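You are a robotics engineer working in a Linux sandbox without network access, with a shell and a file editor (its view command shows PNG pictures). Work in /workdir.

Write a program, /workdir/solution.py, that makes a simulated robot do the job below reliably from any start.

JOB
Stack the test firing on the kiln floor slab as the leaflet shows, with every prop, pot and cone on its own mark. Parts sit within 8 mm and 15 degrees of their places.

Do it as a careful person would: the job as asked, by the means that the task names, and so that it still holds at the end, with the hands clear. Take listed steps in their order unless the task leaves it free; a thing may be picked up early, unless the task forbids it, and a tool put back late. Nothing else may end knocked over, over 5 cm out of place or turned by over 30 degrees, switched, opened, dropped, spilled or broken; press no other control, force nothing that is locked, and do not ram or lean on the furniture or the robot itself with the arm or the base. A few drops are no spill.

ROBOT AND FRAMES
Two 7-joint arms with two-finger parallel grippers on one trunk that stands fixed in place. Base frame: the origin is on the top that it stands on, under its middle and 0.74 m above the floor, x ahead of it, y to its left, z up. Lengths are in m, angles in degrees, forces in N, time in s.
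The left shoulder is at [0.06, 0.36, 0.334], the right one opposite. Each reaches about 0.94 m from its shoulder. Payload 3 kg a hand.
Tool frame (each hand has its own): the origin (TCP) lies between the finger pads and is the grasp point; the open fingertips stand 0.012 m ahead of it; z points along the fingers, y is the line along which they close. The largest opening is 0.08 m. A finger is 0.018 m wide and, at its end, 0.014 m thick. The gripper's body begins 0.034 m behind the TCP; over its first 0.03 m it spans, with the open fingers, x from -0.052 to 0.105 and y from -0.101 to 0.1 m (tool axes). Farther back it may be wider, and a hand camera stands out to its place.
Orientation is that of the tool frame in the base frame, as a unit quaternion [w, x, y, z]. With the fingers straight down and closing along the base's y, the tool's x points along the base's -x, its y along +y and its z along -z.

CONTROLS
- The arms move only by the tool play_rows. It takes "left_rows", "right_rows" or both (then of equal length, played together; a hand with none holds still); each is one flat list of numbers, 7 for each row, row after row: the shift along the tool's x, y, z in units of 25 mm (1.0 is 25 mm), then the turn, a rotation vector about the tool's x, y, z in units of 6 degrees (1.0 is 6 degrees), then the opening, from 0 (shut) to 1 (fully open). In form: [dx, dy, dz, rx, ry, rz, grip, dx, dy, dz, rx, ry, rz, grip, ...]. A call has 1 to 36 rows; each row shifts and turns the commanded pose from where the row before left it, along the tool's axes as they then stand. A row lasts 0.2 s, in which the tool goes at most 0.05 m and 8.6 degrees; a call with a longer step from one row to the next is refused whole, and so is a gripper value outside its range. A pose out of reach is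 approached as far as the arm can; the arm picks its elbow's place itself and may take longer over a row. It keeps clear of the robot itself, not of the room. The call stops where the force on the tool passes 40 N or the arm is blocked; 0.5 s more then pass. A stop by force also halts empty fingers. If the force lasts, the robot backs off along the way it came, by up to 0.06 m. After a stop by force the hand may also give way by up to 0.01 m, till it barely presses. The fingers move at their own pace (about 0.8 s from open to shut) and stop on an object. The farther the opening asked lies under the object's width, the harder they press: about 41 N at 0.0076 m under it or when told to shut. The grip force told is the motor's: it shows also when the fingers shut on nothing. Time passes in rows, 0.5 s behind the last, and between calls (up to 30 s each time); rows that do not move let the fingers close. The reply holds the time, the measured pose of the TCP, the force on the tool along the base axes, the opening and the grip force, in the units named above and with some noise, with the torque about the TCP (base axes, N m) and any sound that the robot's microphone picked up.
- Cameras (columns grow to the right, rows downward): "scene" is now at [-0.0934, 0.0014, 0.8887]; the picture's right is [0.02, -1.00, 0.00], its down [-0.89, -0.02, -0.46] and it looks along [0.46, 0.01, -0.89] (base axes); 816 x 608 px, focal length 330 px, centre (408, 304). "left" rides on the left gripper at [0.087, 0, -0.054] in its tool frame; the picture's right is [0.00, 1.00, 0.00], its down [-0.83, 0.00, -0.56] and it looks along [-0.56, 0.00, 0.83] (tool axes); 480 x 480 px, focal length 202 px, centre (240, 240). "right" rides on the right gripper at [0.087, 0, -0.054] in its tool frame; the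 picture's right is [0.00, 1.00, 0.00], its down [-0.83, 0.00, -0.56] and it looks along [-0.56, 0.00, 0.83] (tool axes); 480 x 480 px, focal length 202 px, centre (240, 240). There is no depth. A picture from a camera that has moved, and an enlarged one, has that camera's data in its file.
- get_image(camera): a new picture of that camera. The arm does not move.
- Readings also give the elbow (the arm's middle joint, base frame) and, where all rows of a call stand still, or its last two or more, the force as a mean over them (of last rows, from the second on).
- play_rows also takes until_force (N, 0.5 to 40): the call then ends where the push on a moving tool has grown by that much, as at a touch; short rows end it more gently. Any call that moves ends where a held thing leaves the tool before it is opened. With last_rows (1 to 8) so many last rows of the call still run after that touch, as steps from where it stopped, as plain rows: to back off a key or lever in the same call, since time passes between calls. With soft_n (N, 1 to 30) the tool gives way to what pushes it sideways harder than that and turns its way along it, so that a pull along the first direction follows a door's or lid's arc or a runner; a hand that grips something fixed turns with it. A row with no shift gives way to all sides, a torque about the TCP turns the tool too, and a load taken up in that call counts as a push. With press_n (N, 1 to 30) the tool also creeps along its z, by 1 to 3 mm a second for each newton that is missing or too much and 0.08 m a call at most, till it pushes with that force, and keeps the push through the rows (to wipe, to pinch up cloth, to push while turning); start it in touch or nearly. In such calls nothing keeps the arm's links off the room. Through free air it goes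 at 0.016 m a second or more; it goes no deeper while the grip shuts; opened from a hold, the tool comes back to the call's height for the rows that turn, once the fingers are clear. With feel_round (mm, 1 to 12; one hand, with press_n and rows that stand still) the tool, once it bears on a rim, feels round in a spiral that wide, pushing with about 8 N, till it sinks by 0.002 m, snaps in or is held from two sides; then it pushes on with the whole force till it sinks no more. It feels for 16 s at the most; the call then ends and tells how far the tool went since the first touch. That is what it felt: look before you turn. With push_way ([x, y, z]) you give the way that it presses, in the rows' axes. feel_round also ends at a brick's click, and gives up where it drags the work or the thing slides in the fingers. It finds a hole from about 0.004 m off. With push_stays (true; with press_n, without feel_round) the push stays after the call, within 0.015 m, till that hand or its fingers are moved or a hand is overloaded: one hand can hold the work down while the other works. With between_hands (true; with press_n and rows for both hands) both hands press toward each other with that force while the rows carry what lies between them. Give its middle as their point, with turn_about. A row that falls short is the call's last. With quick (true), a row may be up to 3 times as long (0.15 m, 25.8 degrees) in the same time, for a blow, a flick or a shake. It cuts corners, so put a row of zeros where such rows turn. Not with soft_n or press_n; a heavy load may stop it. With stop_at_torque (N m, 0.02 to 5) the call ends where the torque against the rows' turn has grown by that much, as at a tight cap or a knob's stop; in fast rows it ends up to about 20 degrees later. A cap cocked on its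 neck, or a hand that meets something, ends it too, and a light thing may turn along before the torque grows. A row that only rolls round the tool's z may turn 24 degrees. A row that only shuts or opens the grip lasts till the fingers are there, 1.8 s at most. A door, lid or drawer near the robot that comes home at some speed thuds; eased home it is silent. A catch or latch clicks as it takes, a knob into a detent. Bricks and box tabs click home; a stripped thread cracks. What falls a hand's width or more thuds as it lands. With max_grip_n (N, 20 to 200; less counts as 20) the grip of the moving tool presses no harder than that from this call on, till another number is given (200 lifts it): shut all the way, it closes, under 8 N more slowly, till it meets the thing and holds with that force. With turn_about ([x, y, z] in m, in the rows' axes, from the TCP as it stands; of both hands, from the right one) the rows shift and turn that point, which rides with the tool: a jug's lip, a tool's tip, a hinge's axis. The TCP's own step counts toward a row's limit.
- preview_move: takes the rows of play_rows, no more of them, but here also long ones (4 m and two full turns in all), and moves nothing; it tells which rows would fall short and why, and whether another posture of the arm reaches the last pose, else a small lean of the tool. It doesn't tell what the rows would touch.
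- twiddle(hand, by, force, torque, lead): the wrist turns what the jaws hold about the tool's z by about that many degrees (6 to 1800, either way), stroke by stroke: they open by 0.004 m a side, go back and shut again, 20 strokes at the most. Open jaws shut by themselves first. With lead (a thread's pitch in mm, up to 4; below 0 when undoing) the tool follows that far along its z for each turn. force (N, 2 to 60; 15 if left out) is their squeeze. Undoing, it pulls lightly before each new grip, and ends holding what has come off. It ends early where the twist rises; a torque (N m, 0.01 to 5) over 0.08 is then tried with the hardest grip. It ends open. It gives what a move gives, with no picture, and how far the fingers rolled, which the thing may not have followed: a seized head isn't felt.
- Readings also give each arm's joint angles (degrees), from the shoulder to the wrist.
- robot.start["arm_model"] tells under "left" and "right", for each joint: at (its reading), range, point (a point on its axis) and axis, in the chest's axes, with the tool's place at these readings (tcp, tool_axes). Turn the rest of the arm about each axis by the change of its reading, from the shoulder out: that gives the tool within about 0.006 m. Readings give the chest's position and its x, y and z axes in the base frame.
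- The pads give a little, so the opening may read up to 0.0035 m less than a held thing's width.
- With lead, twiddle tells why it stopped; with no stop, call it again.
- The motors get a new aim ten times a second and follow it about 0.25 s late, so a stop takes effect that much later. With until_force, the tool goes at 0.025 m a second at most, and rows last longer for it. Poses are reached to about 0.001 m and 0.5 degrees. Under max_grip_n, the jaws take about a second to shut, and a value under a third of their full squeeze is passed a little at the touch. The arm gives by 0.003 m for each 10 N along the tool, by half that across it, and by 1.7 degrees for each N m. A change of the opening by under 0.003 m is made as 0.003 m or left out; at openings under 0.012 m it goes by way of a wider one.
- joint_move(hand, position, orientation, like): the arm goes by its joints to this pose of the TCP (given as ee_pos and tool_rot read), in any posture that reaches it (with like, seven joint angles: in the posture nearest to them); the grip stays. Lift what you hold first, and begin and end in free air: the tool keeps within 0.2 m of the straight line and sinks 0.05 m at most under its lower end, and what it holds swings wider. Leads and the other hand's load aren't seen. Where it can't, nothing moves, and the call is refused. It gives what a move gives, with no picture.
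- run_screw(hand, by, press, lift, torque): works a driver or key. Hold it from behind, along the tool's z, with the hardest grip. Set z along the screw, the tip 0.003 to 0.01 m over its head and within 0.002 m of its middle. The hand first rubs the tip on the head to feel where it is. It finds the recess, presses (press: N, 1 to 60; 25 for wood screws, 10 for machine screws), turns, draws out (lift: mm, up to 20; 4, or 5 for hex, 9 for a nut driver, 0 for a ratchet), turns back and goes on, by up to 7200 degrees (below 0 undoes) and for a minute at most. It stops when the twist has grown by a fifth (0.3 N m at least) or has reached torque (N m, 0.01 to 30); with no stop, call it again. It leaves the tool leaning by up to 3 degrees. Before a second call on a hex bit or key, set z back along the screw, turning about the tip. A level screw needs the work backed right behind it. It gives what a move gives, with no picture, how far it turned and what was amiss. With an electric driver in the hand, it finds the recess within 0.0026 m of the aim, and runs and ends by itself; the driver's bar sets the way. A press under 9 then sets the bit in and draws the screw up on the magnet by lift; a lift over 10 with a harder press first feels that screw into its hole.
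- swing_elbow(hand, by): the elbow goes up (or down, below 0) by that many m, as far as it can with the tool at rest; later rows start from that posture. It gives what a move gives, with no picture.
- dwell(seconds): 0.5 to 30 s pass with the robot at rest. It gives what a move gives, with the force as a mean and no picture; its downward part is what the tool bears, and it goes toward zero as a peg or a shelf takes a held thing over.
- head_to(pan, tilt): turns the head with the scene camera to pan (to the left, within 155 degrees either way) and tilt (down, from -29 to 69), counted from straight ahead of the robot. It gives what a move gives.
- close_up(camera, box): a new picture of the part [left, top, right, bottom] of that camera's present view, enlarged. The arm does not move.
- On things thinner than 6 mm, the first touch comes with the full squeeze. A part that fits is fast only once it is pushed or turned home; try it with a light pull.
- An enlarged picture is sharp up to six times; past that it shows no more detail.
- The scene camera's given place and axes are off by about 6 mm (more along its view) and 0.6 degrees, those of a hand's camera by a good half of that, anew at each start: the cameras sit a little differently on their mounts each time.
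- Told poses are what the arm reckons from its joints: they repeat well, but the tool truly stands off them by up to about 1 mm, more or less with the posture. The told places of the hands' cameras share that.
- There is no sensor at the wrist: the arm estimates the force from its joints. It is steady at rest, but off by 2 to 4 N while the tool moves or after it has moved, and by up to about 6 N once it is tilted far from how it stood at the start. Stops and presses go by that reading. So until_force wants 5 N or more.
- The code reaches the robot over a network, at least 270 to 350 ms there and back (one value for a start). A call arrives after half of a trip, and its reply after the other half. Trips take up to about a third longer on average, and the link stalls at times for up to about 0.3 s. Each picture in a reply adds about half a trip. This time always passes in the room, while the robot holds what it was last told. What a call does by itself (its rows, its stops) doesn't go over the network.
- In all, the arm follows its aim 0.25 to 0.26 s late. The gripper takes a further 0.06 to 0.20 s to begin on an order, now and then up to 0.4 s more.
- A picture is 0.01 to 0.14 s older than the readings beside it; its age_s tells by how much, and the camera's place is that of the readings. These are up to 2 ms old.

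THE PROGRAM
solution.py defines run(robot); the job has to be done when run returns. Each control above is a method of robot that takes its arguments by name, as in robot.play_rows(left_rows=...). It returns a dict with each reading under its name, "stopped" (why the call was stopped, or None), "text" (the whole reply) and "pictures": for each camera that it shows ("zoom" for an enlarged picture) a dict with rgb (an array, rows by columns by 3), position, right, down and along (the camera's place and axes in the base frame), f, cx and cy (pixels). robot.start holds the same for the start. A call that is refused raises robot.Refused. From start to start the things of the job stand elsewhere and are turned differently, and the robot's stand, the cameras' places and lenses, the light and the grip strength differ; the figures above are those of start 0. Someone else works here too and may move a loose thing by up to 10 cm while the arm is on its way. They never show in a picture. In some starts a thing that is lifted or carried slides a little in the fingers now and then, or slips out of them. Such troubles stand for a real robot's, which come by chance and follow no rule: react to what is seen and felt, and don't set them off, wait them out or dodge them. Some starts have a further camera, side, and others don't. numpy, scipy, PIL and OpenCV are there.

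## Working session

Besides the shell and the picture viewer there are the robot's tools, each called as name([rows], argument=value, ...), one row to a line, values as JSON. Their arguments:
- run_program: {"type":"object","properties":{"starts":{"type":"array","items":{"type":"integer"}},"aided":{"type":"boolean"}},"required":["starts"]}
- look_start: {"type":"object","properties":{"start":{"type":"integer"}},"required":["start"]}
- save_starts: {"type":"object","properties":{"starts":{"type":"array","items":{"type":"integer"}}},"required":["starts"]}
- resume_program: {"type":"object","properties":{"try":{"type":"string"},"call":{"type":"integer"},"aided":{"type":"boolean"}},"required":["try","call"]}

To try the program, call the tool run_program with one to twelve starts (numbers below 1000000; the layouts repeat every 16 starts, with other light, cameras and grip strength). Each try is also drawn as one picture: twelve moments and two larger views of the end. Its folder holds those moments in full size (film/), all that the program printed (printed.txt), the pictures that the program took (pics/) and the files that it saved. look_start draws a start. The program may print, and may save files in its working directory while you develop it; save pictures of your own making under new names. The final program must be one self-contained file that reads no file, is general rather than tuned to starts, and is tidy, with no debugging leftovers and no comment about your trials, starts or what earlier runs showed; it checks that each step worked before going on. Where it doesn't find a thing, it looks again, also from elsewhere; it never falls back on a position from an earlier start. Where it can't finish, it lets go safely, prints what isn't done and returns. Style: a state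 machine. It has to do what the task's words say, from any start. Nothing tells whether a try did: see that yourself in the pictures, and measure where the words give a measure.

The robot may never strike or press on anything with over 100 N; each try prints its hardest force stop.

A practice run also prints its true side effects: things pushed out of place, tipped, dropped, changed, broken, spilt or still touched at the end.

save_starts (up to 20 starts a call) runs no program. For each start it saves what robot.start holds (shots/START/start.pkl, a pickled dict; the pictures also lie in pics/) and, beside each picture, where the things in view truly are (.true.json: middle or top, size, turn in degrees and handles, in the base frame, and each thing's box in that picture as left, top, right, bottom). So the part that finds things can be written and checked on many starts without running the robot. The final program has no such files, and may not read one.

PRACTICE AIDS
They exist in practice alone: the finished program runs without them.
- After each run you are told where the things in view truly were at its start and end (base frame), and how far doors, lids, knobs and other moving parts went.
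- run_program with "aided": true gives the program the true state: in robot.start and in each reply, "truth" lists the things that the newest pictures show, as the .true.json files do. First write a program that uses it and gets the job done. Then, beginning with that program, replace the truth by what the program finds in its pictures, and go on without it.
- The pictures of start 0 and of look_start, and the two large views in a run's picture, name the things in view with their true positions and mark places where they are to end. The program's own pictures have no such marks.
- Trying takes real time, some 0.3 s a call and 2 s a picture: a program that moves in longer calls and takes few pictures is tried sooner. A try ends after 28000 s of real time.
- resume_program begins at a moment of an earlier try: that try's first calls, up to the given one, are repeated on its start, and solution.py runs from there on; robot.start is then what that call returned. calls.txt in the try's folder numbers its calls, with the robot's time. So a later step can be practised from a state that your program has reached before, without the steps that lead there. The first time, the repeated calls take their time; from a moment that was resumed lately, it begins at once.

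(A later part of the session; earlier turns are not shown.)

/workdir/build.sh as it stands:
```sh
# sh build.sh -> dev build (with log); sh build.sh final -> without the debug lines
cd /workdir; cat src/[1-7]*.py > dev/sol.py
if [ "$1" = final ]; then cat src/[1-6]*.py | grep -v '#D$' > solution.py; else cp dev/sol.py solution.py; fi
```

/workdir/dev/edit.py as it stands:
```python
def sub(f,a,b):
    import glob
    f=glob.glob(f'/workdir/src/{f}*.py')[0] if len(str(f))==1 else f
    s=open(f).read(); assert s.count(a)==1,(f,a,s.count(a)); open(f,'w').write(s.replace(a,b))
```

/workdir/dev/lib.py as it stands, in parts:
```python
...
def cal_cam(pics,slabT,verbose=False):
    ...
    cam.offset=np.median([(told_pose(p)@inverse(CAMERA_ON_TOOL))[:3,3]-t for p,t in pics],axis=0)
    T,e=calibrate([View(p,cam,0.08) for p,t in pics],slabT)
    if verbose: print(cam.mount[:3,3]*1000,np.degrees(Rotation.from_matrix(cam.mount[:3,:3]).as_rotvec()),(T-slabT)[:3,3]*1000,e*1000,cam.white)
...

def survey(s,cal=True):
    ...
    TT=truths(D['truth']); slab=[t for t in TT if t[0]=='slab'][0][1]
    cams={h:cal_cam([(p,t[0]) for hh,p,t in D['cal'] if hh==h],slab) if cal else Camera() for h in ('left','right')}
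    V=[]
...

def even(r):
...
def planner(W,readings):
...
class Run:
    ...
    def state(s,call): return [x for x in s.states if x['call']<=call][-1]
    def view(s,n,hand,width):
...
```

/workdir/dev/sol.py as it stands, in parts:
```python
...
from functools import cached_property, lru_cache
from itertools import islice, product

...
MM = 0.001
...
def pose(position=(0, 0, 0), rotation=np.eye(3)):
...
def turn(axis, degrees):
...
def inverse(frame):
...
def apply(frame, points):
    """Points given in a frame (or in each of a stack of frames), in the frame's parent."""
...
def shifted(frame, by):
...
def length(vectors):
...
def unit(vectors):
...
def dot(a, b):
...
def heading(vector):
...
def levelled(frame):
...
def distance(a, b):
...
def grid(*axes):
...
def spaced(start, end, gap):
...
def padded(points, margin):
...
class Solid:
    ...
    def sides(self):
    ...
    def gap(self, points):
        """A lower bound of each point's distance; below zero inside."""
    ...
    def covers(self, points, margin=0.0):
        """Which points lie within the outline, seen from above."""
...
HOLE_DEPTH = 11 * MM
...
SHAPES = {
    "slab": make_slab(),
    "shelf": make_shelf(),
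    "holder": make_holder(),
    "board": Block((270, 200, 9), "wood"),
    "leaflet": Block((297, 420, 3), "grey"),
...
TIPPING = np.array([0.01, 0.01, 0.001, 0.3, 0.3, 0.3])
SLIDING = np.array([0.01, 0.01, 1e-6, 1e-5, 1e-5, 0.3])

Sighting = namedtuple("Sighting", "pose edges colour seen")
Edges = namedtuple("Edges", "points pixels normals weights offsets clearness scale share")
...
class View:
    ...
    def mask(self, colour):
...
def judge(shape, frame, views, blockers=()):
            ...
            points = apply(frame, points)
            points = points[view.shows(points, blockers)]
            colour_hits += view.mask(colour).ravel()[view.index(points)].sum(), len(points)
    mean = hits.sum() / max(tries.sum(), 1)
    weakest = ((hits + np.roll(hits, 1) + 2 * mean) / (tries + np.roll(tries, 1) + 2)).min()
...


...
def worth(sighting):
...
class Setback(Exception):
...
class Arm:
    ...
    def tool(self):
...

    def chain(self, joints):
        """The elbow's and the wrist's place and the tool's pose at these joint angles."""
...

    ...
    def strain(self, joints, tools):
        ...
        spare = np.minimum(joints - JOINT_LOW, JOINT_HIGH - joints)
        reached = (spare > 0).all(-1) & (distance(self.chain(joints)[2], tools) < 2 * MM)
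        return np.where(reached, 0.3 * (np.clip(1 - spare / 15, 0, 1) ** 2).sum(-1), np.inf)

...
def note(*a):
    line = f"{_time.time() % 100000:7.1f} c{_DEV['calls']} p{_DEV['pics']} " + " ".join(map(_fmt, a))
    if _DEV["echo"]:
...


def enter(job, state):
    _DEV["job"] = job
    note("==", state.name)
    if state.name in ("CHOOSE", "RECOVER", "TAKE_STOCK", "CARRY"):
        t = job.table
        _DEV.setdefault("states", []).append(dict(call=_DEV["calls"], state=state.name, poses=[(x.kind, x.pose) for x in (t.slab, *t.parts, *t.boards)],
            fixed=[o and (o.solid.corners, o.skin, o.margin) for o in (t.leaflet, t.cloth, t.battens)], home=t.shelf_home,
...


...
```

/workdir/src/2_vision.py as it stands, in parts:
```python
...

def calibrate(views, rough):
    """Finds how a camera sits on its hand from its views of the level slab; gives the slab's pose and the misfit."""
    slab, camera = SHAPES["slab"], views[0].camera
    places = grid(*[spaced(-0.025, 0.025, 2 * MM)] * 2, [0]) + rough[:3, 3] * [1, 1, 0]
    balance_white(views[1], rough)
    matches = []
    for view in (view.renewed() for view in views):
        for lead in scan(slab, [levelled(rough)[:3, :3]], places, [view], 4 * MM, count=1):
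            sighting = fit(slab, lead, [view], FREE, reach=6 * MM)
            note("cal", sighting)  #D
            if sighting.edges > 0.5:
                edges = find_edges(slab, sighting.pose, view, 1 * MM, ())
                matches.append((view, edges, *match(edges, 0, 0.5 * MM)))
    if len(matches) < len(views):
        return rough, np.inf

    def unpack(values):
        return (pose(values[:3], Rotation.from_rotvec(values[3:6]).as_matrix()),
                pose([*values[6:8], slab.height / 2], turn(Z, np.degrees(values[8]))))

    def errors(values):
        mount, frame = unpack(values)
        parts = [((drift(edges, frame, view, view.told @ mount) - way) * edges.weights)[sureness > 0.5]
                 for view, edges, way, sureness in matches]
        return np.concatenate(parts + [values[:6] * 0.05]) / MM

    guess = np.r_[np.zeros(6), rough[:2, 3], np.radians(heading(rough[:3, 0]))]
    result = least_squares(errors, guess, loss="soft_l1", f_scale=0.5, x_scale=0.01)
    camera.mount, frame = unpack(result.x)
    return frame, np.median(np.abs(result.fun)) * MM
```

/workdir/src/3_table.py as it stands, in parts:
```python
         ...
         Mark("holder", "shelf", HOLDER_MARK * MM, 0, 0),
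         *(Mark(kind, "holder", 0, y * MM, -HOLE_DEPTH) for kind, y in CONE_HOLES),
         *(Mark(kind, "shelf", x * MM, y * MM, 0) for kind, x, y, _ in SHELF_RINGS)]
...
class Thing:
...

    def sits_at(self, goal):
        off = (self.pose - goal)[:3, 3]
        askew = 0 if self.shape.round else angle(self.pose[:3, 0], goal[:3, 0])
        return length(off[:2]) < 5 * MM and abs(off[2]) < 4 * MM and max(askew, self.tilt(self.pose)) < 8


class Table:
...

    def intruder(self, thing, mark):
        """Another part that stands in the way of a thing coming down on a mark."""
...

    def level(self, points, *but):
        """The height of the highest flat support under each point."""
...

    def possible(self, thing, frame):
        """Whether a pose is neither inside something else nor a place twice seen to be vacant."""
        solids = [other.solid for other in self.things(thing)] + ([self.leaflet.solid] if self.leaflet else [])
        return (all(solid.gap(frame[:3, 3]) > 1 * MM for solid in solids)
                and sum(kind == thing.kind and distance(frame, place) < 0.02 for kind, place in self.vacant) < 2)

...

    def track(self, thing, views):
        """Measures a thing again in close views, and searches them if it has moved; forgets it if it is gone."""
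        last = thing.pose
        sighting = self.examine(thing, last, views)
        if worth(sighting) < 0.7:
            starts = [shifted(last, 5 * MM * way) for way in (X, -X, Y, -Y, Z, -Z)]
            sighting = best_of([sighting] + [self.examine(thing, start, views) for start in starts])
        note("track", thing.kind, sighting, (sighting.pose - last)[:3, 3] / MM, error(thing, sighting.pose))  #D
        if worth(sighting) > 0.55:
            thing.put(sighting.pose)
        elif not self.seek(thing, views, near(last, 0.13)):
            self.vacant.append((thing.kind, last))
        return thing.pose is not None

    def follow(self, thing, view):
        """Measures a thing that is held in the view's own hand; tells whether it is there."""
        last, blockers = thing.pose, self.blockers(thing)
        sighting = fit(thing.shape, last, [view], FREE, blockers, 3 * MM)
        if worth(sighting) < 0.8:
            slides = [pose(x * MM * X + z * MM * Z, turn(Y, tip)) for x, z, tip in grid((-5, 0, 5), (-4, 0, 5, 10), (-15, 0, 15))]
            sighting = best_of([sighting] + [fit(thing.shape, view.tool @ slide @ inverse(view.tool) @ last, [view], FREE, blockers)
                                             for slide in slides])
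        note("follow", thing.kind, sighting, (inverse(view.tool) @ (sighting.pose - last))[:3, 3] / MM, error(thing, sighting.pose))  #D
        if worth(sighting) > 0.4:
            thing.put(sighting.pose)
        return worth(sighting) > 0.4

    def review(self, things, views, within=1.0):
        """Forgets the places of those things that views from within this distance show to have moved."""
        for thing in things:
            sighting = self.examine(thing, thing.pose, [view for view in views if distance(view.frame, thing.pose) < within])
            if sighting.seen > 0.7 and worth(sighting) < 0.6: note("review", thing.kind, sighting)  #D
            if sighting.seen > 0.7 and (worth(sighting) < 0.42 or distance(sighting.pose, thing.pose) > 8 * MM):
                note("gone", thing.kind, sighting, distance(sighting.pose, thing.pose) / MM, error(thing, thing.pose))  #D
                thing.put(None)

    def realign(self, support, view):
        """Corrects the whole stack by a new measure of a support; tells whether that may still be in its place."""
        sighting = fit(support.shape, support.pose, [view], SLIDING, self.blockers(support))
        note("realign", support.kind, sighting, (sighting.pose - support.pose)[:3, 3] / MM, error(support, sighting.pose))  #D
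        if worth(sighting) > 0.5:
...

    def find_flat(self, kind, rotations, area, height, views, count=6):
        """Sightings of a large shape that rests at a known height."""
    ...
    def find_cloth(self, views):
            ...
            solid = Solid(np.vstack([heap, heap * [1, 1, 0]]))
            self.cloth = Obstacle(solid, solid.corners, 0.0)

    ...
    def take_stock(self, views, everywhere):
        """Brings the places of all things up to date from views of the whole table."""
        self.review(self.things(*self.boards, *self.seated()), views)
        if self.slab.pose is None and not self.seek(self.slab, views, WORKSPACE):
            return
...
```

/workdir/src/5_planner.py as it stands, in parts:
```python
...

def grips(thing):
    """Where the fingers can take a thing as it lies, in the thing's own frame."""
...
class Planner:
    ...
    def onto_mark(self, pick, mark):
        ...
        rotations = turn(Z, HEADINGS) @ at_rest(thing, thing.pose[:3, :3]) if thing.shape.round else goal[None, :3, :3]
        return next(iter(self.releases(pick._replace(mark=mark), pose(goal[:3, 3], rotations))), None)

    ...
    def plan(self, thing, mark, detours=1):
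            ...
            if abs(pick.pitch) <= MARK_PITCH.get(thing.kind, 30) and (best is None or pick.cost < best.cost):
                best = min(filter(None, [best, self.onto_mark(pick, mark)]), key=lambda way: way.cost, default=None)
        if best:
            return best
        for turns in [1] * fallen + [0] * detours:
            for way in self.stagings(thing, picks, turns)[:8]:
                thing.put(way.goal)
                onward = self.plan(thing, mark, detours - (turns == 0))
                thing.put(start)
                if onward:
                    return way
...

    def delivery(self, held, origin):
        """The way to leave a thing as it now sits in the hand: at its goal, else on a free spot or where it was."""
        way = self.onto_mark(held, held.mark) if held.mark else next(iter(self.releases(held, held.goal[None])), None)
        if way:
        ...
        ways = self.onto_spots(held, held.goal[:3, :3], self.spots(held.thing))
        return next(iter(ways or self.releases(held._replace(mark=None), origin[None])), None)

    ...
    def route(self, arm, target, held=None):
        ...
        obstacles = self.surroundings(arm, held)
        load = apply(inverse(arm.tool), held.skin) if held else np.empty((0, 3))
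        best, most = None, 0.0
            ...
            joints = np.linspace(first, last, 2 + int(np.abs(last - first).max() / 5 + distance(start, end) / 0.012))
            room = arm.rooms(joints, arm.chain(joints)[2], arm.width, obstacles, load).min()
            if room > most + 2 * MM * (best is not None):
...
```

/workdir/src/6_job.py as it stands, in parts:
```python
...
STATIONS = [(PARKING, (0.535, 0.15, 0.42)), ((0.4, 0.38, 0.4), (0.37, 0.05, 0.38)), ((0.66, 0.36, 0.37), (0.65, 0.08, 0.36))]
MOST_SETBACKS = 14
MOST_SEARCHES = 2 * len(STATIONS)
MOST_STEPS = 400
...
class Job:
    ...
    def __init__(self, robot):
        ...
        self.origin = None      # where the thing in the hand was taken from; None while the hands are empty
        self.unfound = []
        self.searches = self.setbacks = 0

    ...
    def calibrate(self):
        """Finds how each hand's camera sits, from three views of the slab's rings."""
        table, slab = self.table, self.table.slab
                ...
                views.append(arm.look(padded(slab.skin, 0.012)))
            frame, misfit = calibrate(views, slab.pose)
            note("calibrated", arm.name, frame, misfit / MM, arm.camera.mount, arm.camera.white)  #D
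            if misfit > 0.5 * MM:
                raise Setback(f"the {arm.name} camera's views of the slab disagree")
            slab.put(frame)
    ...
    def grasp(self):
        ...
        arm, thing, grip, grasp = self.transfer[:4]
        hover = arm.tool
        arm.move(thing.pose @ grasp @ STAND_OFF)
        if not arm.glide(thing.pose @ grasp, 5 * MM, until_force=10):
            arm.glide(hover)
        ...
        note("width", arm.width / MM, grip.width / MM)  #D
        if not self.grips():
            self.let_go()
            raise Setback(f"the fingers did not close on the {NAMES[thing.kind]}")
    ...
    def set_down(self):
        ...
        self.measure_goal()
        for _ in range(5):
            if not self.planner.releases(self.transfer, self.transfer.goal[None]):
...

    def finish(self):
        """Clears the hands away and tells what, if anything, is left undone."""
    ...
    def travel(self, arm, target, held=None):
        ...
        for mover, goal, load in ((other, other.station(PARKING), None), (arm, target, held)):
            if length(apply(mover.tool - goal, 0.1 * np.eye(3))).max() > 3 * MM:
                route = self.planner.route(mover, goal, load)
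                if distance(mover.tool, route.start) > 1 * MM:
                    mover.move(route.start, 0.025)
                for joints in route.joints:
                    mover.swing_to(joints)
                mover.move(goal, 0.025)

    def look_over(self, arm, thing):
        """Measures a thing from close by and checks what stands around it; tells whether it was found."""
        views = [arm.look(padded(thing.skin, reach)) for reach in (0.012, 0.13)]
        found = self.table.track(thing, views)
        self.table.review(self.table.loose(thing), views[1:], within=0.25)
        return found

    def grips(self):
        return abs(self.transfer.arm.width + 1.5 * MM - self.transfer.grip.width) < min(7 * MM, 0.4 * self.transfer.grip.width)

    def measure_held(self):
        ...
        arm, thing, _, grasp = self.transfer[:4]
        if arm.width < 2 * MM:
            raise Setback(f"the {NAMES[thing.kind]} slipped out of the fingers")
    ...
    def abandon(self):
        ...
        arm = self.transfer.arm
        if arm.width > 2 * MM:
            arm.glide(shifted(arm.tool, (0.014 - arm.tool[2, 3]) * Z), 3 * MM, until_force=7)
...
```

```bash
cd /workdir && python3 - <<'EOF'
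import sys; sys.path.insert(0,'dev')
from edit import sub
s=open('src/2_vision.py').read()
i=s.index('def calibrate(')
s=s[:i]+'''def calibrate(views, rough):
    """Finds how a camera sits on its hand from its views of the level slab; gives the slab's pose, or None."""
    slab, camera = SHAPES["slab"], views[0].camera
    places = grid(*[spaced(-0.025, 0.025, 2 * MM)] * 2, [0]) + rough[:3, 3] * [1, 1, 0]
    balance_white(views[0], rough)
    sightings = [(view, fit(slab, lead, [view], FREE, reach=6 * MM)) for view in map(View.renewed, views)
                 for lead in scan(slab, [levelled(rough)[:3, :3]], places, [view], 4 * MM, count=1)]
    note("cal", *[one for _, one in sightings])  #D
    good = [(view.told, inverse(view.frame) @ one.pose) for view, one in sightings if one.edges > 0.7 and one.seen > 0.8]
    if len(good) < 3:
        return None
    told, seen = map(np.array, zip(*good))

    def unpack(values):
        return (pose(values[:3], Rotation.from_rotvec(values[3:6], degrees=True).as_matrix()),
                pose([*values[6:8], slab.height / 2], turn(Z, values[8])))

    def errors(values):
        """Each in units of what is to be expected of it; depth is less sure than direction."""
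        mount, frame = unpack(values)
        measured, rays = told @ mount @ seen, (frame - told)[:, :3, 3]
        off = (measured - frame)[:, :3, 3]
        off -= 0.7 * unit(rays) * dot(off, unit(rays))[:, None]
        askew = Rotation.from_matrix(measured[:, :3, :3] @ frame[:3, :3].T).as_rotvec(degrees=True)
        misfit = np.c_[off / 0.0015, askew / [1.2, 1.2, 0.5]] / length(rays)[:, None]
        return np.r_[misfit.ravel(), values[:6] / [0.005, 0.005, 0.01, 0.4, 0.4, 0.4]]

    result = least_squares(errors, np.r_[np.zeros(6), rough[:2, 3], heading(rough[:3, 0])], loss="soft_l1", x_scale="jac")
    note("misfit", result.fun, "mount", result.x[:6] * [1e3, 1e3, 1e3, 1, 1, 1])  #D
    camera.mount, frame = unpack(result.x)
    return frame if np.median(np.abs(result.fun)) < 2 else None
'''
open('src/2_vision.py','w').write(s)
sub('dev/lib.py','T,e=calibrate([View(p,cam,0.08) for p,t in pics],slabT)','T=calibrate([View(p,cam,0.08) for p,t in pics],slabT); e=0')
sub('dev/lib.py',"if hh==h],slab)","if hh==h]+[({**p,'rgb':even(p['rgb'])},t[0]) for hh,p,t in D['survey'] if hh==h and cal!=2],slab)")
EOF
sh build.sh; cat > dev/t15.py <<'EOF'
from lib import *
def errs(V,TT):
    out=[]
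    for v in V:
        E=[]
        for k,T,tilt in TT:
            if k in('board','leaflet','white') or tilt>1: continue
            if v.shows(apply(T,SHAPES[k].skin)).mean()<.95: continue
            L=scan(SHAPES[k],[T[:3,:3]],grid(*[spaced(-.012,.012,.002)]*2,[0])+T[:3,3]-Z*SHAPES[k].height/2,[v],.002,count=1)
            if not L: continue
            s=fit(SHAPES[k],L[0],[v],SLIDING,(),3*MM)
            if worth(s)>.6: E.append((s.pose-T)[:2,3]*1000)
        out.append(f'{np.median(E,0)}' if E else '-')
    return ' '.join(out)
np.set_printoptions(precision=1)
for s in map(int,sys.argv[1:]):
    for c in (2,1):
        DEV['echo']=False
        V,TT=survey(s,c); print(s,'close' if c==2 else 'both ',errs(V,TT),'|',*[Rotation.from_matrix(v.camera.mount[:3,:3]).as_rotvec(degrees=True) for v in V[::3]])
EOF
python3 dev/t15.py 0 1 4 5 6 > /tmp/a.txt & python3 dev/t15.py 7 9 10 13 14 > /tmp/b.txt; wait; cat /tmp/a.txt /tmp/b.txt
```

```text
0 close [ 1. -1.] [-0.  -0.2] [-0.6  0.1] [-0.9 -0.7] | [0.1 0.2 0.2] [ 0.  -0.1 -0.1]
0 both  [ 0.2 -0.4] [-0.4 -0. ] [-0.3 -0.1] [-0.1 -0.6] | [0.1 0.3 0.3] [-0.  -0.1  0. ]
1 close [-0.6 -1.2] [-0.6 -0.4] [-0.7 -1. ] [-0.5 -0.3] | [ 0.   0.2 -0.1] [ 0.3 -0.1 -0. ]
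1 both  [-0.4 -0.5] [-0.4  0.1] [-0.6 -0.8] [-0.3 -0.1] | [ 0.   0.2 -0.1] [ 0.3 -0.1  0. ]
4 close [-1.8 -1.6] [-1.2 -1. ] [-0.4  0.1] [-0.4  0.9] | [ 0.1  0.1 -0.2] [ 0.1 -0.  -0.1]
4 both  [-0.7 -0.6] [-0.5 -0.3] [-0.5 -0.1] [-0.4  0.8] | [-0.   0.2 -0.4] [ 0.1 -0.1 -0.1]
5 close [1.7 0.7] [1.3 0.9] [0.4 0.6] [0.  0.1] | [0.2 0.2 0.1] [0.  0.3 0.1]
5 both  [1.4 0.6] [1.1 0.8] [0.3 0.4] [-0.2 -0.1] | [0.2 0.2 0.1] [0.1 0.3 0. ]
6 close [1.  1.8] [0.4 0.7] [ 0.  -0.8] [-0.1 -0.8] | [-0.  -0.   0.1] [-0.3  0.1  0.1]
6 both  [0.2 1.1] [ 0.2 -0.3] [-0.1 -0.5] [-0.3 -0.6] | [ 0.  -0.1  0.3] [-0.3  0.2  0.1]
7 close [-1.3 -0.4] [0.1 0.2] [-1.3 -1.3] [-0.5 -1.7] | [0.1 0.1 0. ] [-0.1  0.1  0.1]
7 both  [-0.5 -0.4] [0.3 0.2] [-1.3 -0.8] [-0.7 -1.1] | [ 0.1  0.2 -0. ] [-0.1  0.1  0.1]
9 close [ 0.1 -1.1] [ 0.4 -0.7] [0.4 1. ] [-0.3  1.2] | [0.4 0.3 0.1] [0.2 0.6 0.1]
9 both  [-0.2 -0.3] [ 0.1 -0.3] [0.4 0.1] [-0.2  0.3] | [0.4 0.4 0.1] [0.2 0.5 0.1]
10 close [0.6 0.4] [-1.   1.4] [-0.1  0.1] [-1.   0.3] | [-0.2 -0.2 -0.1] [-0.  0.  0.]
10 both  [ 0.2 -0.2] [-1.4  0.9] [ 0.1 -0.3] [-0.6 -0.2] | [-0.1 -0.2 -0. ] [-0.  -0.1  0.1]
13 close [-0.4 -1.6] [-0.4 -0.3] [ 0.6 -0.1] [ 0.2 -0.1] | [-0.3  0.4 -0. ] [ 0.2 -0.1 -0. ]
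13 both  [ 0.1 -1. ] [-0.1 -0. ] [ 0.2 -0. ] [-0.2 -0.2] | [-0.3  0.4 -0.1] [ 0.2 -0.1 -0.1]
14 close [ 0.5 -0.5] [-0.6  0.6] [-1.  -0.6] [-2.2 -0.8] | [-0.1 -0.3 -0. ] [-0.2  0.1  0. ]
14 both  [ 0.5 -0. ] [-0.5  0.9] [-0.6 -0.8] [-1.5 -0.8] | [-0.  -0.2 -0. ] [-0.3  0.1  0.1]
```

```bash
cd /workdir && python3 - <<'EOF'
import sys; sys.path.insert(0,'dev')
from edit import sub
# --- vision
sub(2,'''            points = points[view.shows(points, blockers)]
            colour_hits += view.mask(colour).ravel()[view.index(points)].sum(), len(points)
''','''            index = view.index(points[view.shows(points, blockers)])
            # In the shade, pale things take on the table's tint.
            shaded = 0.6 * (colour in ("white", "grey")) * view.mask("wood").ravel()[index]
            colour_hits += np.maximum(view.mask(colour).ravel()[index], shaded).sum(), len(index)
''')
sub(2,'SLIDING = np.array([0.01, 0.01, 1e-6, 1e-5, 1e-5, 0.3])\n','SLIDING = np.array([0.01, 0.01, 1e-6, 1e-5, 1e-5, 0.3])\nSINKING = np.array([5e-5, 0.01, 0.01, 0.3, 0.002, 0.3])\n')
# --- table
sub(3,'Mark(kind, "holder", 0, y * MM, -HOLE_DEPTH)','Mark(kind, "holder", 0, y * MM, 1.5 * MM - HOLE_DEPTH)')
sub(3,'''    def sits_at(self, goal):
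''','''    def sits_at(self, goal, tolerance=6.5 * MM):
''')
sub(3,'return length(off[:2]) < 5 * MM and abs(off[2]) < 4 * MM and max(askew, self.tilt(self.pose)) < 8',
      'return length(off[:2]) < tolerance and abs(off[2]) < 4 * MM and askew < tolerance / MM and self.tilt(self.pose) < 10')
s=open('src/3_table.py').read()
i=s.index('    def intruder('); j=s.index('    def level(')
s=s[:i]+'''    def strays(self):
        """The parts that are on or against the slab, but not on their marks."""
        return [part for part in self.loose(*self.seated()) if overlap(self.slab, part, 1 * MM)]

    def riders(self, support):
        """A support and all that is stacked on it."""
        return [thing for thing in self.things(*self.boards)
                if thing.pose[2, 3] >= support.pose[2, 3] and support.solid.covers(thing.pose[None, :3, 3])[0]]

'''+s[j:]
i=s.index('    def track('); j=s.index('    def find_flat(')
s=s[:i]+'''    def track(self, thing, views):
        """Measures a thing again in close views, and searches them if it has moved; forgets it if it is gone."""
        last = thing.pose
        sighting = self.examine(thing, last, views)
        if worth(sighting) < 0.7:
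            starts = [shifted(last, 5 * MM * way) for way in (X, -X, Y, -Y, Z, -Z)]
            sighting = best_of([sighting] + [self.examine(thing, start, views) for start in starts])
        note("track", thing.kind, sighting, (sighting.pose - last)[:3, 3] / MM, error(thing, sighting.pose))  #D
        if worth(sighting) > 0.55:
            # A fallen thing's outline may fit in more ways than one, so all of them are compared.
            if thing.tilt(sighting.pose) < 45 or not self.seek(thing, views, near(sighting.pose, 0.012)):
                thing.put(sighting.pose)
        elif not self.seek(thing, views, near(last, 0.13)):
            self.vacant.append((thing.kind, last))
        return thing.pose is not None

    def follow(self, thing, view):
        """Measures a held thing, taking it to have slid straight down unless the picture says otherwise."""
        shape, blockers = thing.shape, self.blockers(thing)
        axes = turn(Z, heading(view.tool[:3, 1]) - 90)
        sunk = fit(shape, thing.pose, [view], SINKING, blockers, 3 * MM, axes)
        if sunk.edges < 0.8 or shape.radius < 0.01:
            sunk = best_of([sunk] + [fit(shape, shifted(thing.pose, -by * MM * Z), [view], SINKING, blockers, 3 * MM, axes)
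                                     for by in (-4, 4, 8, 12, 16, 20, 24)])
        starts = [sunk.pose] + [pose(sunk.pose[:3, 3] + axes @ [x, 0, z] * MM, turn(axes[:, 1], tip) @ sunk.pose[:3, :3])
                                for x, z, tip in grid((-4, 4), (-5, 0, 5), (-35, -15, 0, 15, 35)) if sunk.edges < 0.75]
        free = best_of(fit(shape, start, [view], FREE, blockers) for start in starts)
        best = free if worth(free) > worth(sunk) + 0.08 else sunk
        note("follow", thing.kind, best, "FREE" * (best is free), worth(free) - worth(sunk), (best.pose - thing.pose)[:3, 3] @ axes / MM, error(thing, best.pose))  #D
        if worth(best) > 0.4:
            thing.put(best.pose)
        return worth(best) > 0.4

    def review(self, things, views, within=1.0):
        """Follows small moves of the things that are in full view from within this distance; gives those in doubt."""
        doubtful = []
        for thing in things:
            close = [view for view in views if distance(view.frame, thing.pose) < within]
            sighting = self.examine(thing, thing.pose, close)
            if sighting.seen < 0.7:
                continue
            moved = distance(sighting.pose, thing.pose) > 0.012 * min(distance(view.frame, thing.pose) for view in close)
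            if moved or worth(sighting) < 0.6: note("review", thing.kind, sighting, distance(sighting.pose, thing.pose) / MM, "was", error(thing, thing.pose))  #D
            if moved and worth(sighting) > 0.75:
                thing.put(sighting.pose)
            elif worth(sighting) < (0.55 if moved else 0.42) and not self.vacancies(thing, thing.pose):
                doubtful.append(thing)
        return doubtful

    def realign(self, support, view):
        """Corrects a support and what is on it by a new measure; tells whether it may still be in its place."""
        sighting = fit(support.shape, support.pose, [view], SLIDING, self.blockers(support))
        note("realign", support.kind, sighting, (sighting.pose - support.pose)[:3, 3] / MM, error(support, sighting.pose))  #D
        if worth(sighting) > 0.5:
            change = sighting.pose @ inverse(support.pose)
            for thing in self.riders(support):
                thing.put(change @ thing.pose)
        return (worth(sighting) > 0.35 or sighting.seen < 0.4) and support in (self.slab, *self.seated())

'''+s[j:]
s=s.replace('''    def possible(self''','''    def vacancies(self, thing, frame):
        """How often a thing of this kind was looked for at a place in vain."""
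        return sum(kind == thing.kind and distance(frame, place) < 0.02 for kind, place in self.vacant)

    def possible(self''')
s=s.replace('''        return (all(solid.gap(frame[:3, 3]) > 1 * MM for solid in solids)
                and sum(kind == thing.kind and distance(frame, place) < 0.02 for kind, place in self.vacant) < 2)''','''        return all(solid.gap(frame[:3, 3]) > 1 * MM for solid in solids) and self.vacancies(thing, frame) < 2''')
s=s.replace('''        self.review(self.things(*self.boards, *self.seated()), views)
''','''        for thing in self.review(self.things(*self.boards, *self.seated()), views):
            thing.put(None)
''')
open('src/3_table.py','w').write(s)
sub(3,'self.cloth = Obstacle(solid, solid.corners, 0.0)','self.cloth = Obstacle(solid, solid.corners, -8 * MM)')
# --- planner
s=open('src/5_planner.py').read()
i=s.index('        for turns in [1] * fallen'); j=s.index('    def delivery(')
s=s[:i]+'''
        def with_onward(way, detours_left):
            thing.put(way.goal)
            onward = self.plan(thing, mark, detours_left)
            thing.put(start)
            return onward and way._replace(cost=way.cost + onward.cost)

        for turns in [1] * fallen + [0] * detours:
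            ways = (with_onward(way, detours - (turns == 0)) for way in self.stagings(thing, picks, turns)[:8])
            best = best or cheapest(islice(filter(None, ways), 3))
        return best

    def aside(self, thing, avoid):
        """A transfer that takes a thing, or what lies on it, well away from a pose; or None."""
        thing = self.table.topmost(thing)
        return cheapest(self.stagings(thing, self.picks(thing), 0, avoid[:3, 3]))

    def next_transfer(self, mark):
        """What to move next so that a mark is filled: its part, or something that is in the way."""
        table, spares = self.table, self.table.spares(mark)
        strays = [thing for thing in table.strays() if thing is not spares[0]]
        neighbours = sorted(table.loose(spares[0], *table.seated()), key=lambda other: distance(other.pose, spares[0].pose))
        ways = chain((self.aside(thing, table.slab.pose) for thing in strays),
                     (self.plan(thing, mark) if table.topmost(thing) is thing else self.aside(thing, thing.pose) for thing in spares),
                     (self.aside(other, spares[0].pose) for other in neighbours if distance(other.pose, spares[0].pose) < 0.12))
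        return next(filter(None, ways), None)

'''+s[j:]
s=s.replace('best = min(filter(None, [best, self.onto_mark(pick, mark)]), key=lambda way: way.cost, default=None)','best = cheapest([best, self.onto_mark(pick, mark)])')
s=s.replace('''        for turns in [1] * fallen + [0] * detours:
            ways = (with_onward(way, detours - (turns == 0)) for way in self.stagings(thing, picks, turns)[:8])
            best = best or cheapest(islice(filter(None, ways), 3))
        return best
''','''        for turns in [1] * fallen + [0] * detours:
            if best is None:
                ways = (with_onward(way, detours - (turns == 0)) for way in self.stagings(thing, picks, turns)[:8])
                best = cheapest(islice(filter(None, ways), 3))
        return best
''').replace('''        if best:
            return best

        def with''','''
        def with''')
s=s.replace('''        return next(iter(self.releases(pick._replace(mark=mark), pose(goal[:3, 3], rotations))), None)''','''        placed = Thing(thing.kind, goal)
        if any(overlap(placed, other, 1 * MM) for other in self.table.loose(thing, *self.table.seated())):
            return None
        return cheapest(self.releases(pick._replace(mark=mark), pose(goal[:3, 3], rotations)))''')
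s=s.replace("else next(iter(self.releases(held, held.goal[None])), None)","else cheapest(self.releases(held, held.goal[None]))")
s=s.replace("return next(iter(ways or self.releases(held._replace(mark=None), origin[None])), None)","return cheapest(ways or self.releases(held._replace(mark=None), origin[None]))")
s=s.replace('''def grips(thing):''','''def cheapest(ways):
    return min(filter(None, ways), key=lambda way: way.cost, default=None)


def grips(thing):''')
s=s.replace("load = apply(inverse(arm.tool), held.skin) if held","load = apply(inverse(arm.tool), np.vstack([held.skin, held.skin - 0.012 * Z])) if held")
open('src/5_planner.py','w').write(s)
sub(1,'import islice, product','import chain, islice, product')
# --- job
sub(6,'''            frame, misfit = calibrate(views, slab.pose)
            note("calibrated", arm.name, frame, misfit / MM, arm.camera.mount, arm.camera.white)  #D
            if misfit > 0.5 * MM:
''','''            frame = calibrate(views + [view for view in self.views if view.camera is arm.camera], slab.pose)
            if frame is None:
''')
sub(6,'from three views of the slab\'s rings','from near and far views of the slab\'s rings')
s=open('src/6_job.py').read()
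i=s.index('        for _ in range(5):'); j=s.index('    def finish(')
s=s[:i]+'''        for nudge in (0, 0, 1.5, -1.5, 3, -3) if sunk else (0, 0, 0):
            if not self.planner.releases(self.transfer, self.transfer.goal[None]):
                arm.move(shifted(arm.tool, LIFT * Z))
                self.measure_held()
                return State.CARRY
            arm.glide(self.release_pose(sunk + 5 * MM), 5 * MM, until_force=8)
            self.measure_held()
            if sunk:
                self.measure_goal()
                arm.glide(self.release_pose(sunk + 2.5 * MM, nudge * MM))
            arm.glide(self.release_pose(0.3 * MM, nudge * MM), 1.5 * MM, until_force=6)
            self.measure_held()
            off = (thing.pose - self.transfer.goal)[:3, 3]
            note("down", off / MM, arm.link.readings[arm.name + "_wrist_force"])  #D
            if length(off[:2]) < 4 * MM and off[2] < 2.5 * MM + sunk / 5:
                self.let_go()
                thing.put(self.transfer.goal)
                return State.CHECK
        raise Setback(f"the {NAMES[thing.kind]} did not go down on its place")

    def check(self):
        """Measures where the thing has ended; if that is not well within its mark, it is placed once more."""
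        arm, thing, mark = self.transfer.arm, self.transfer.thing, self.transfer.mark
        if not self.look_over(arm, thing):
            return State.INSPECT
        if thing in self.table.seated() and mark and not thing.sits_at(self.table.goal(mark), 4 * MM) and thing not in self.redone:
            self.redone.append(thing)
            better = self.planner.plan(thing, mark, detours=0)
            if better:
                self.transfer = better
                return State.APPROACH
        return State.CHOOSE

    def inspect(self):
        """Looks at the stack from two sides. What stands under the shelf may be too shaded to be made out."""
        table, seated = self.table, self.table.seated()
        if seated:
            arm, middle = self.transfer.arm if self.transfer else self.arms[0], shifted(table.slab.pose, 0.06 * Z)
            views = []
            for yaw in (-130, 130):
                self.travel(arm, self.planner.vantage(arm, middle, yaw, -30, 0.25))
                views.append(arm.look(padded(np.vstack([thing.skin for thing in seated]), 0.01)))
            for thing in table.review(seated, views):
                last, sheltered = thing.pose, table.shelf in seated and thing not in table.riders(table.shelf)
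                if not table.track(thing, views) and sheltered:
                    thing.put(last)
        return State.SURVEY if table.open_marks() else State.FINISH

    def recover(self):
        """Frees the hands, if possible by putting the held thing back, and then has everything looked at again."""
        if self.origin is not None:
            arm, thing = self.transfer[:2]
            arm.play(np.zeros((5, 6)))
            if arm.width > EMPTY and self.transfer.goal is not self.origin:
                self.transfer = self.transfer._replace(goal=self.origin, mark=None)
                arm.move(shifted(arm.tool, LIFT * Z))
                self.measure_held()
                return State.CARRY
            thing.put(None)
            self.abandon()
        return State.INSPECT

'''+s[j:]
s=s.replace('''        views = [arm.look(padded(thing.skin, reach)) for reach in (0.012, 0.13)]
        found = self.table.track(thing, views)
        self.table.review(self.table.loose(thing), views[1:], within=0.25)
        return found

    def grips(self):
        return abs(self.transfer.arm.width + 1.5 * MM - self.transfer.grip.width) < min(7 * MM, 0.4 * self.transfer.grip.width)
''','''        table, wide = self.table, arm.look(padded(thing.skin, 0.13))
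        found = table.track(thing, [arm.look(padded(thing.skin, 0.012)), wide])
        for other in table.review(table.loose(thing), [wide], within=0.25):
            table.track(other, [arm.look(padded(other.skin, 0.012)), wide])
        return found

    def release_pose(self, above, ahead=0.0):
        return shifted(self.transfer.goal @ self.transfer.grasp, above * Z) @ pose(ahead * X)
''')
s=s.replace('        if not self.grips():\n','        if abs(arm.width + 1.5 * MM - grip.width) > min(7 * MM, 0.4 * grip.width):\n')
s=s.replace('if arm.width < 2 * MM:','if arm.width < EMPTY:').replace('if arm.width > 2 * MM:','if arm.width > EMPTY:')
s=s.replace('MOST_SETBACKS = 14\n','EMPTY = 2 * MM\nMOST_SETBACKS = 14\n')
s=s.replace('        self.unfound = []\n','        self.unfound, self.redone = [], []\n')
s=s.replace('''            if length(apply(mover.tool - goal, 0.1 * np.eye(3))).max() > 3 * MM:
                route = self.planner.route(mover, goal, load)
                if distance(mover.tool, route.start) > 1 * MM:
                    mover.move(route.start, 0.025)
                for joints in route.joints:
                    mover.swing_to(joints)
                mover.move(goal, 0.025)
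''','''            if not mover.is_at(goal):
                route = self.planner.route(mover, goal, load)
                if not mover.is_at(route.start):
                    mover.move(route.start, 0.025)
                for joints in route.joints:
                    mover.swing_to(joints)
                mover.move(mover.tool if mover.is_at(goal) else goal, 0.025)
''')
s=s.replace('''        hover = arm.tool
        arm.move(thing.pose @ grasp @ STAND_OFF)
''','''        hover = thing.pose @ grasp @ STAND_OFF
        if not arm.is_at(hover):
            arm.move(hover)
''')
open('src/6_job.py','w').write(s)
sub(4,'''    def chain(self, joints):''','''    def is_at(self, target):
        return length(apply(self.tool - target, 0.1 * np.eye(3))).max() < 4 * MM

    def chain(self, joints):''')
sub(7,'''    note("==", state.name)
''','''    note("==", state.name)
    if job.arms[0].link.readings["t"] > 1400 or job.setbacks > 6:
        job.setbacks = 99
''')
sub(7,'line = f"{_time.time() % 100000:7.1f} c','line = f"{_DEV[\'job\'] and round(_DEV[\'job\'].arms[0].link.readings[\'t\'])} c')
EOF
sed -i 's/self\.chain(/self.forward(/g; s/arm\.chain(/arm.forward(/g; s/def chain(/def forward(/' src/4*.py src/5*.py
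sh build.sh;  (python3 dev/t9.py 1 4 5 6 > /tmp/a.txt & python3 dev/t9.py 7 10 13 14 > /tmp/b.txt; wait); cat /tmp/a.txt /tmp/b.txt | grep -Ev 'cost [012]\.[0-9] pitch (0|15|-15) .*MARK> 0'
```

```text
start 1
  NO PLAN green 0.5
start 4
   <left green cost 3.3 pitch -30 at [-4.0 0.0 -4.8] open 44 goal (531.2 294.3 32.5 yaw-83 tilt0.0) spot> 0.42 0.07 1.7 0.0
   <right red cost 1.9 pitch -15 at [-4.0 -0.0 13.0] open 48 goal (492.0 294.3 26.4 yaw0 tilt81.0@1) spot> 0.18 0.07 6.9 0.0
   <left red cost 1.0 pitch -15 at [0.0 0.0 13.0] open 48 goal (590.0 313.9 28.0 yaw-119 tilt0.0) spot> 0.42 0.12 1.7 0.0
start 5
   <left holder cost 4.8 pitch 15 at [0.0 15.0 6.5] open 38 goal (515.5 -6.4 94.0 yaw-11 tilt0.0) MARK> 0.15 0.15 0.2 0.1
   <left yellow cost 3.3 pitch 0 at [-4.0 -0.0 0.0] open 44 goal (610.7 241.3 26.0 yaw-33 tilt90.0@57) spot> 0.18 0.07 9.8 0.0
   <left yellow cost 2.8 pitch -30 at [-4.0 -0.0 0.0] open 44 goal (473.8 300.6 30.0 yaw-124 tilt0.0) spot> 0.10 0.12 2.2 0.0
start 6
   <right prop cost 3.2 pitch 38 at [-4.0 -0.0 13.0] open 38 goal (569.8 -281.0 39.0 yaw63 tilt0.0) spot> 0.13 0.15 2.6 0.0
   <left holder cost 5.8 pitch 0 at [0.0 32.0 3.7] open 38 goal (515.2 -32.2 94.0 yaw-6 tilt0.0) MARK> 0.15 0.12 0.2 0.0
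start 7
   <right yellow cost 5.2 pitch 30 at [-4.0 0.0 0.0] open 44 goal (495.1 303.3 26.0 yaw93 tilt90.0@3) spot> 0.42 0.12 7.7 0.0
   <left yellow cost 3.0 pitch -30 at [-4.0 0.0 0.0] open 44 goal (495.1 303.3 30.0 yaw-117 tilt0.0) spot> 0.42 0.12 2.2 0.0
   <left red cost 1.0 pitch -15 at [0.0 0.0 13.0] open 48 goal (437.0 303.3 28.0 yaw-92 tilt0.0) spot> 0.18 0.12 2.1 0.1
start 10
  NO PLAN yellow 0.4
start 13
   <left green cost 7.0 pitch 30 at [-4.0 -0.0 -4.8] open 44 goal (454.2 300.2 26.2 yaw119 tilt90.0@-151) spot> 0.11 0.07 8.0 0.0
   <right green cost 4.1 pitch -30 at [-4.0 -0.0 -4.8] open 44 goal (593.0 -269.4 32.5 yaw89 tilt0.0) spot> 0.42 0.15 2.0 0.1
start 14
   <left holder cost 4.5 pitch 15 at [0.0 0.0 6.5] open 38 goal (505.4 -7.5 94.0 yaw-6 tilt0.0) MARK> 0.15 0.12 0.2 0.0
```

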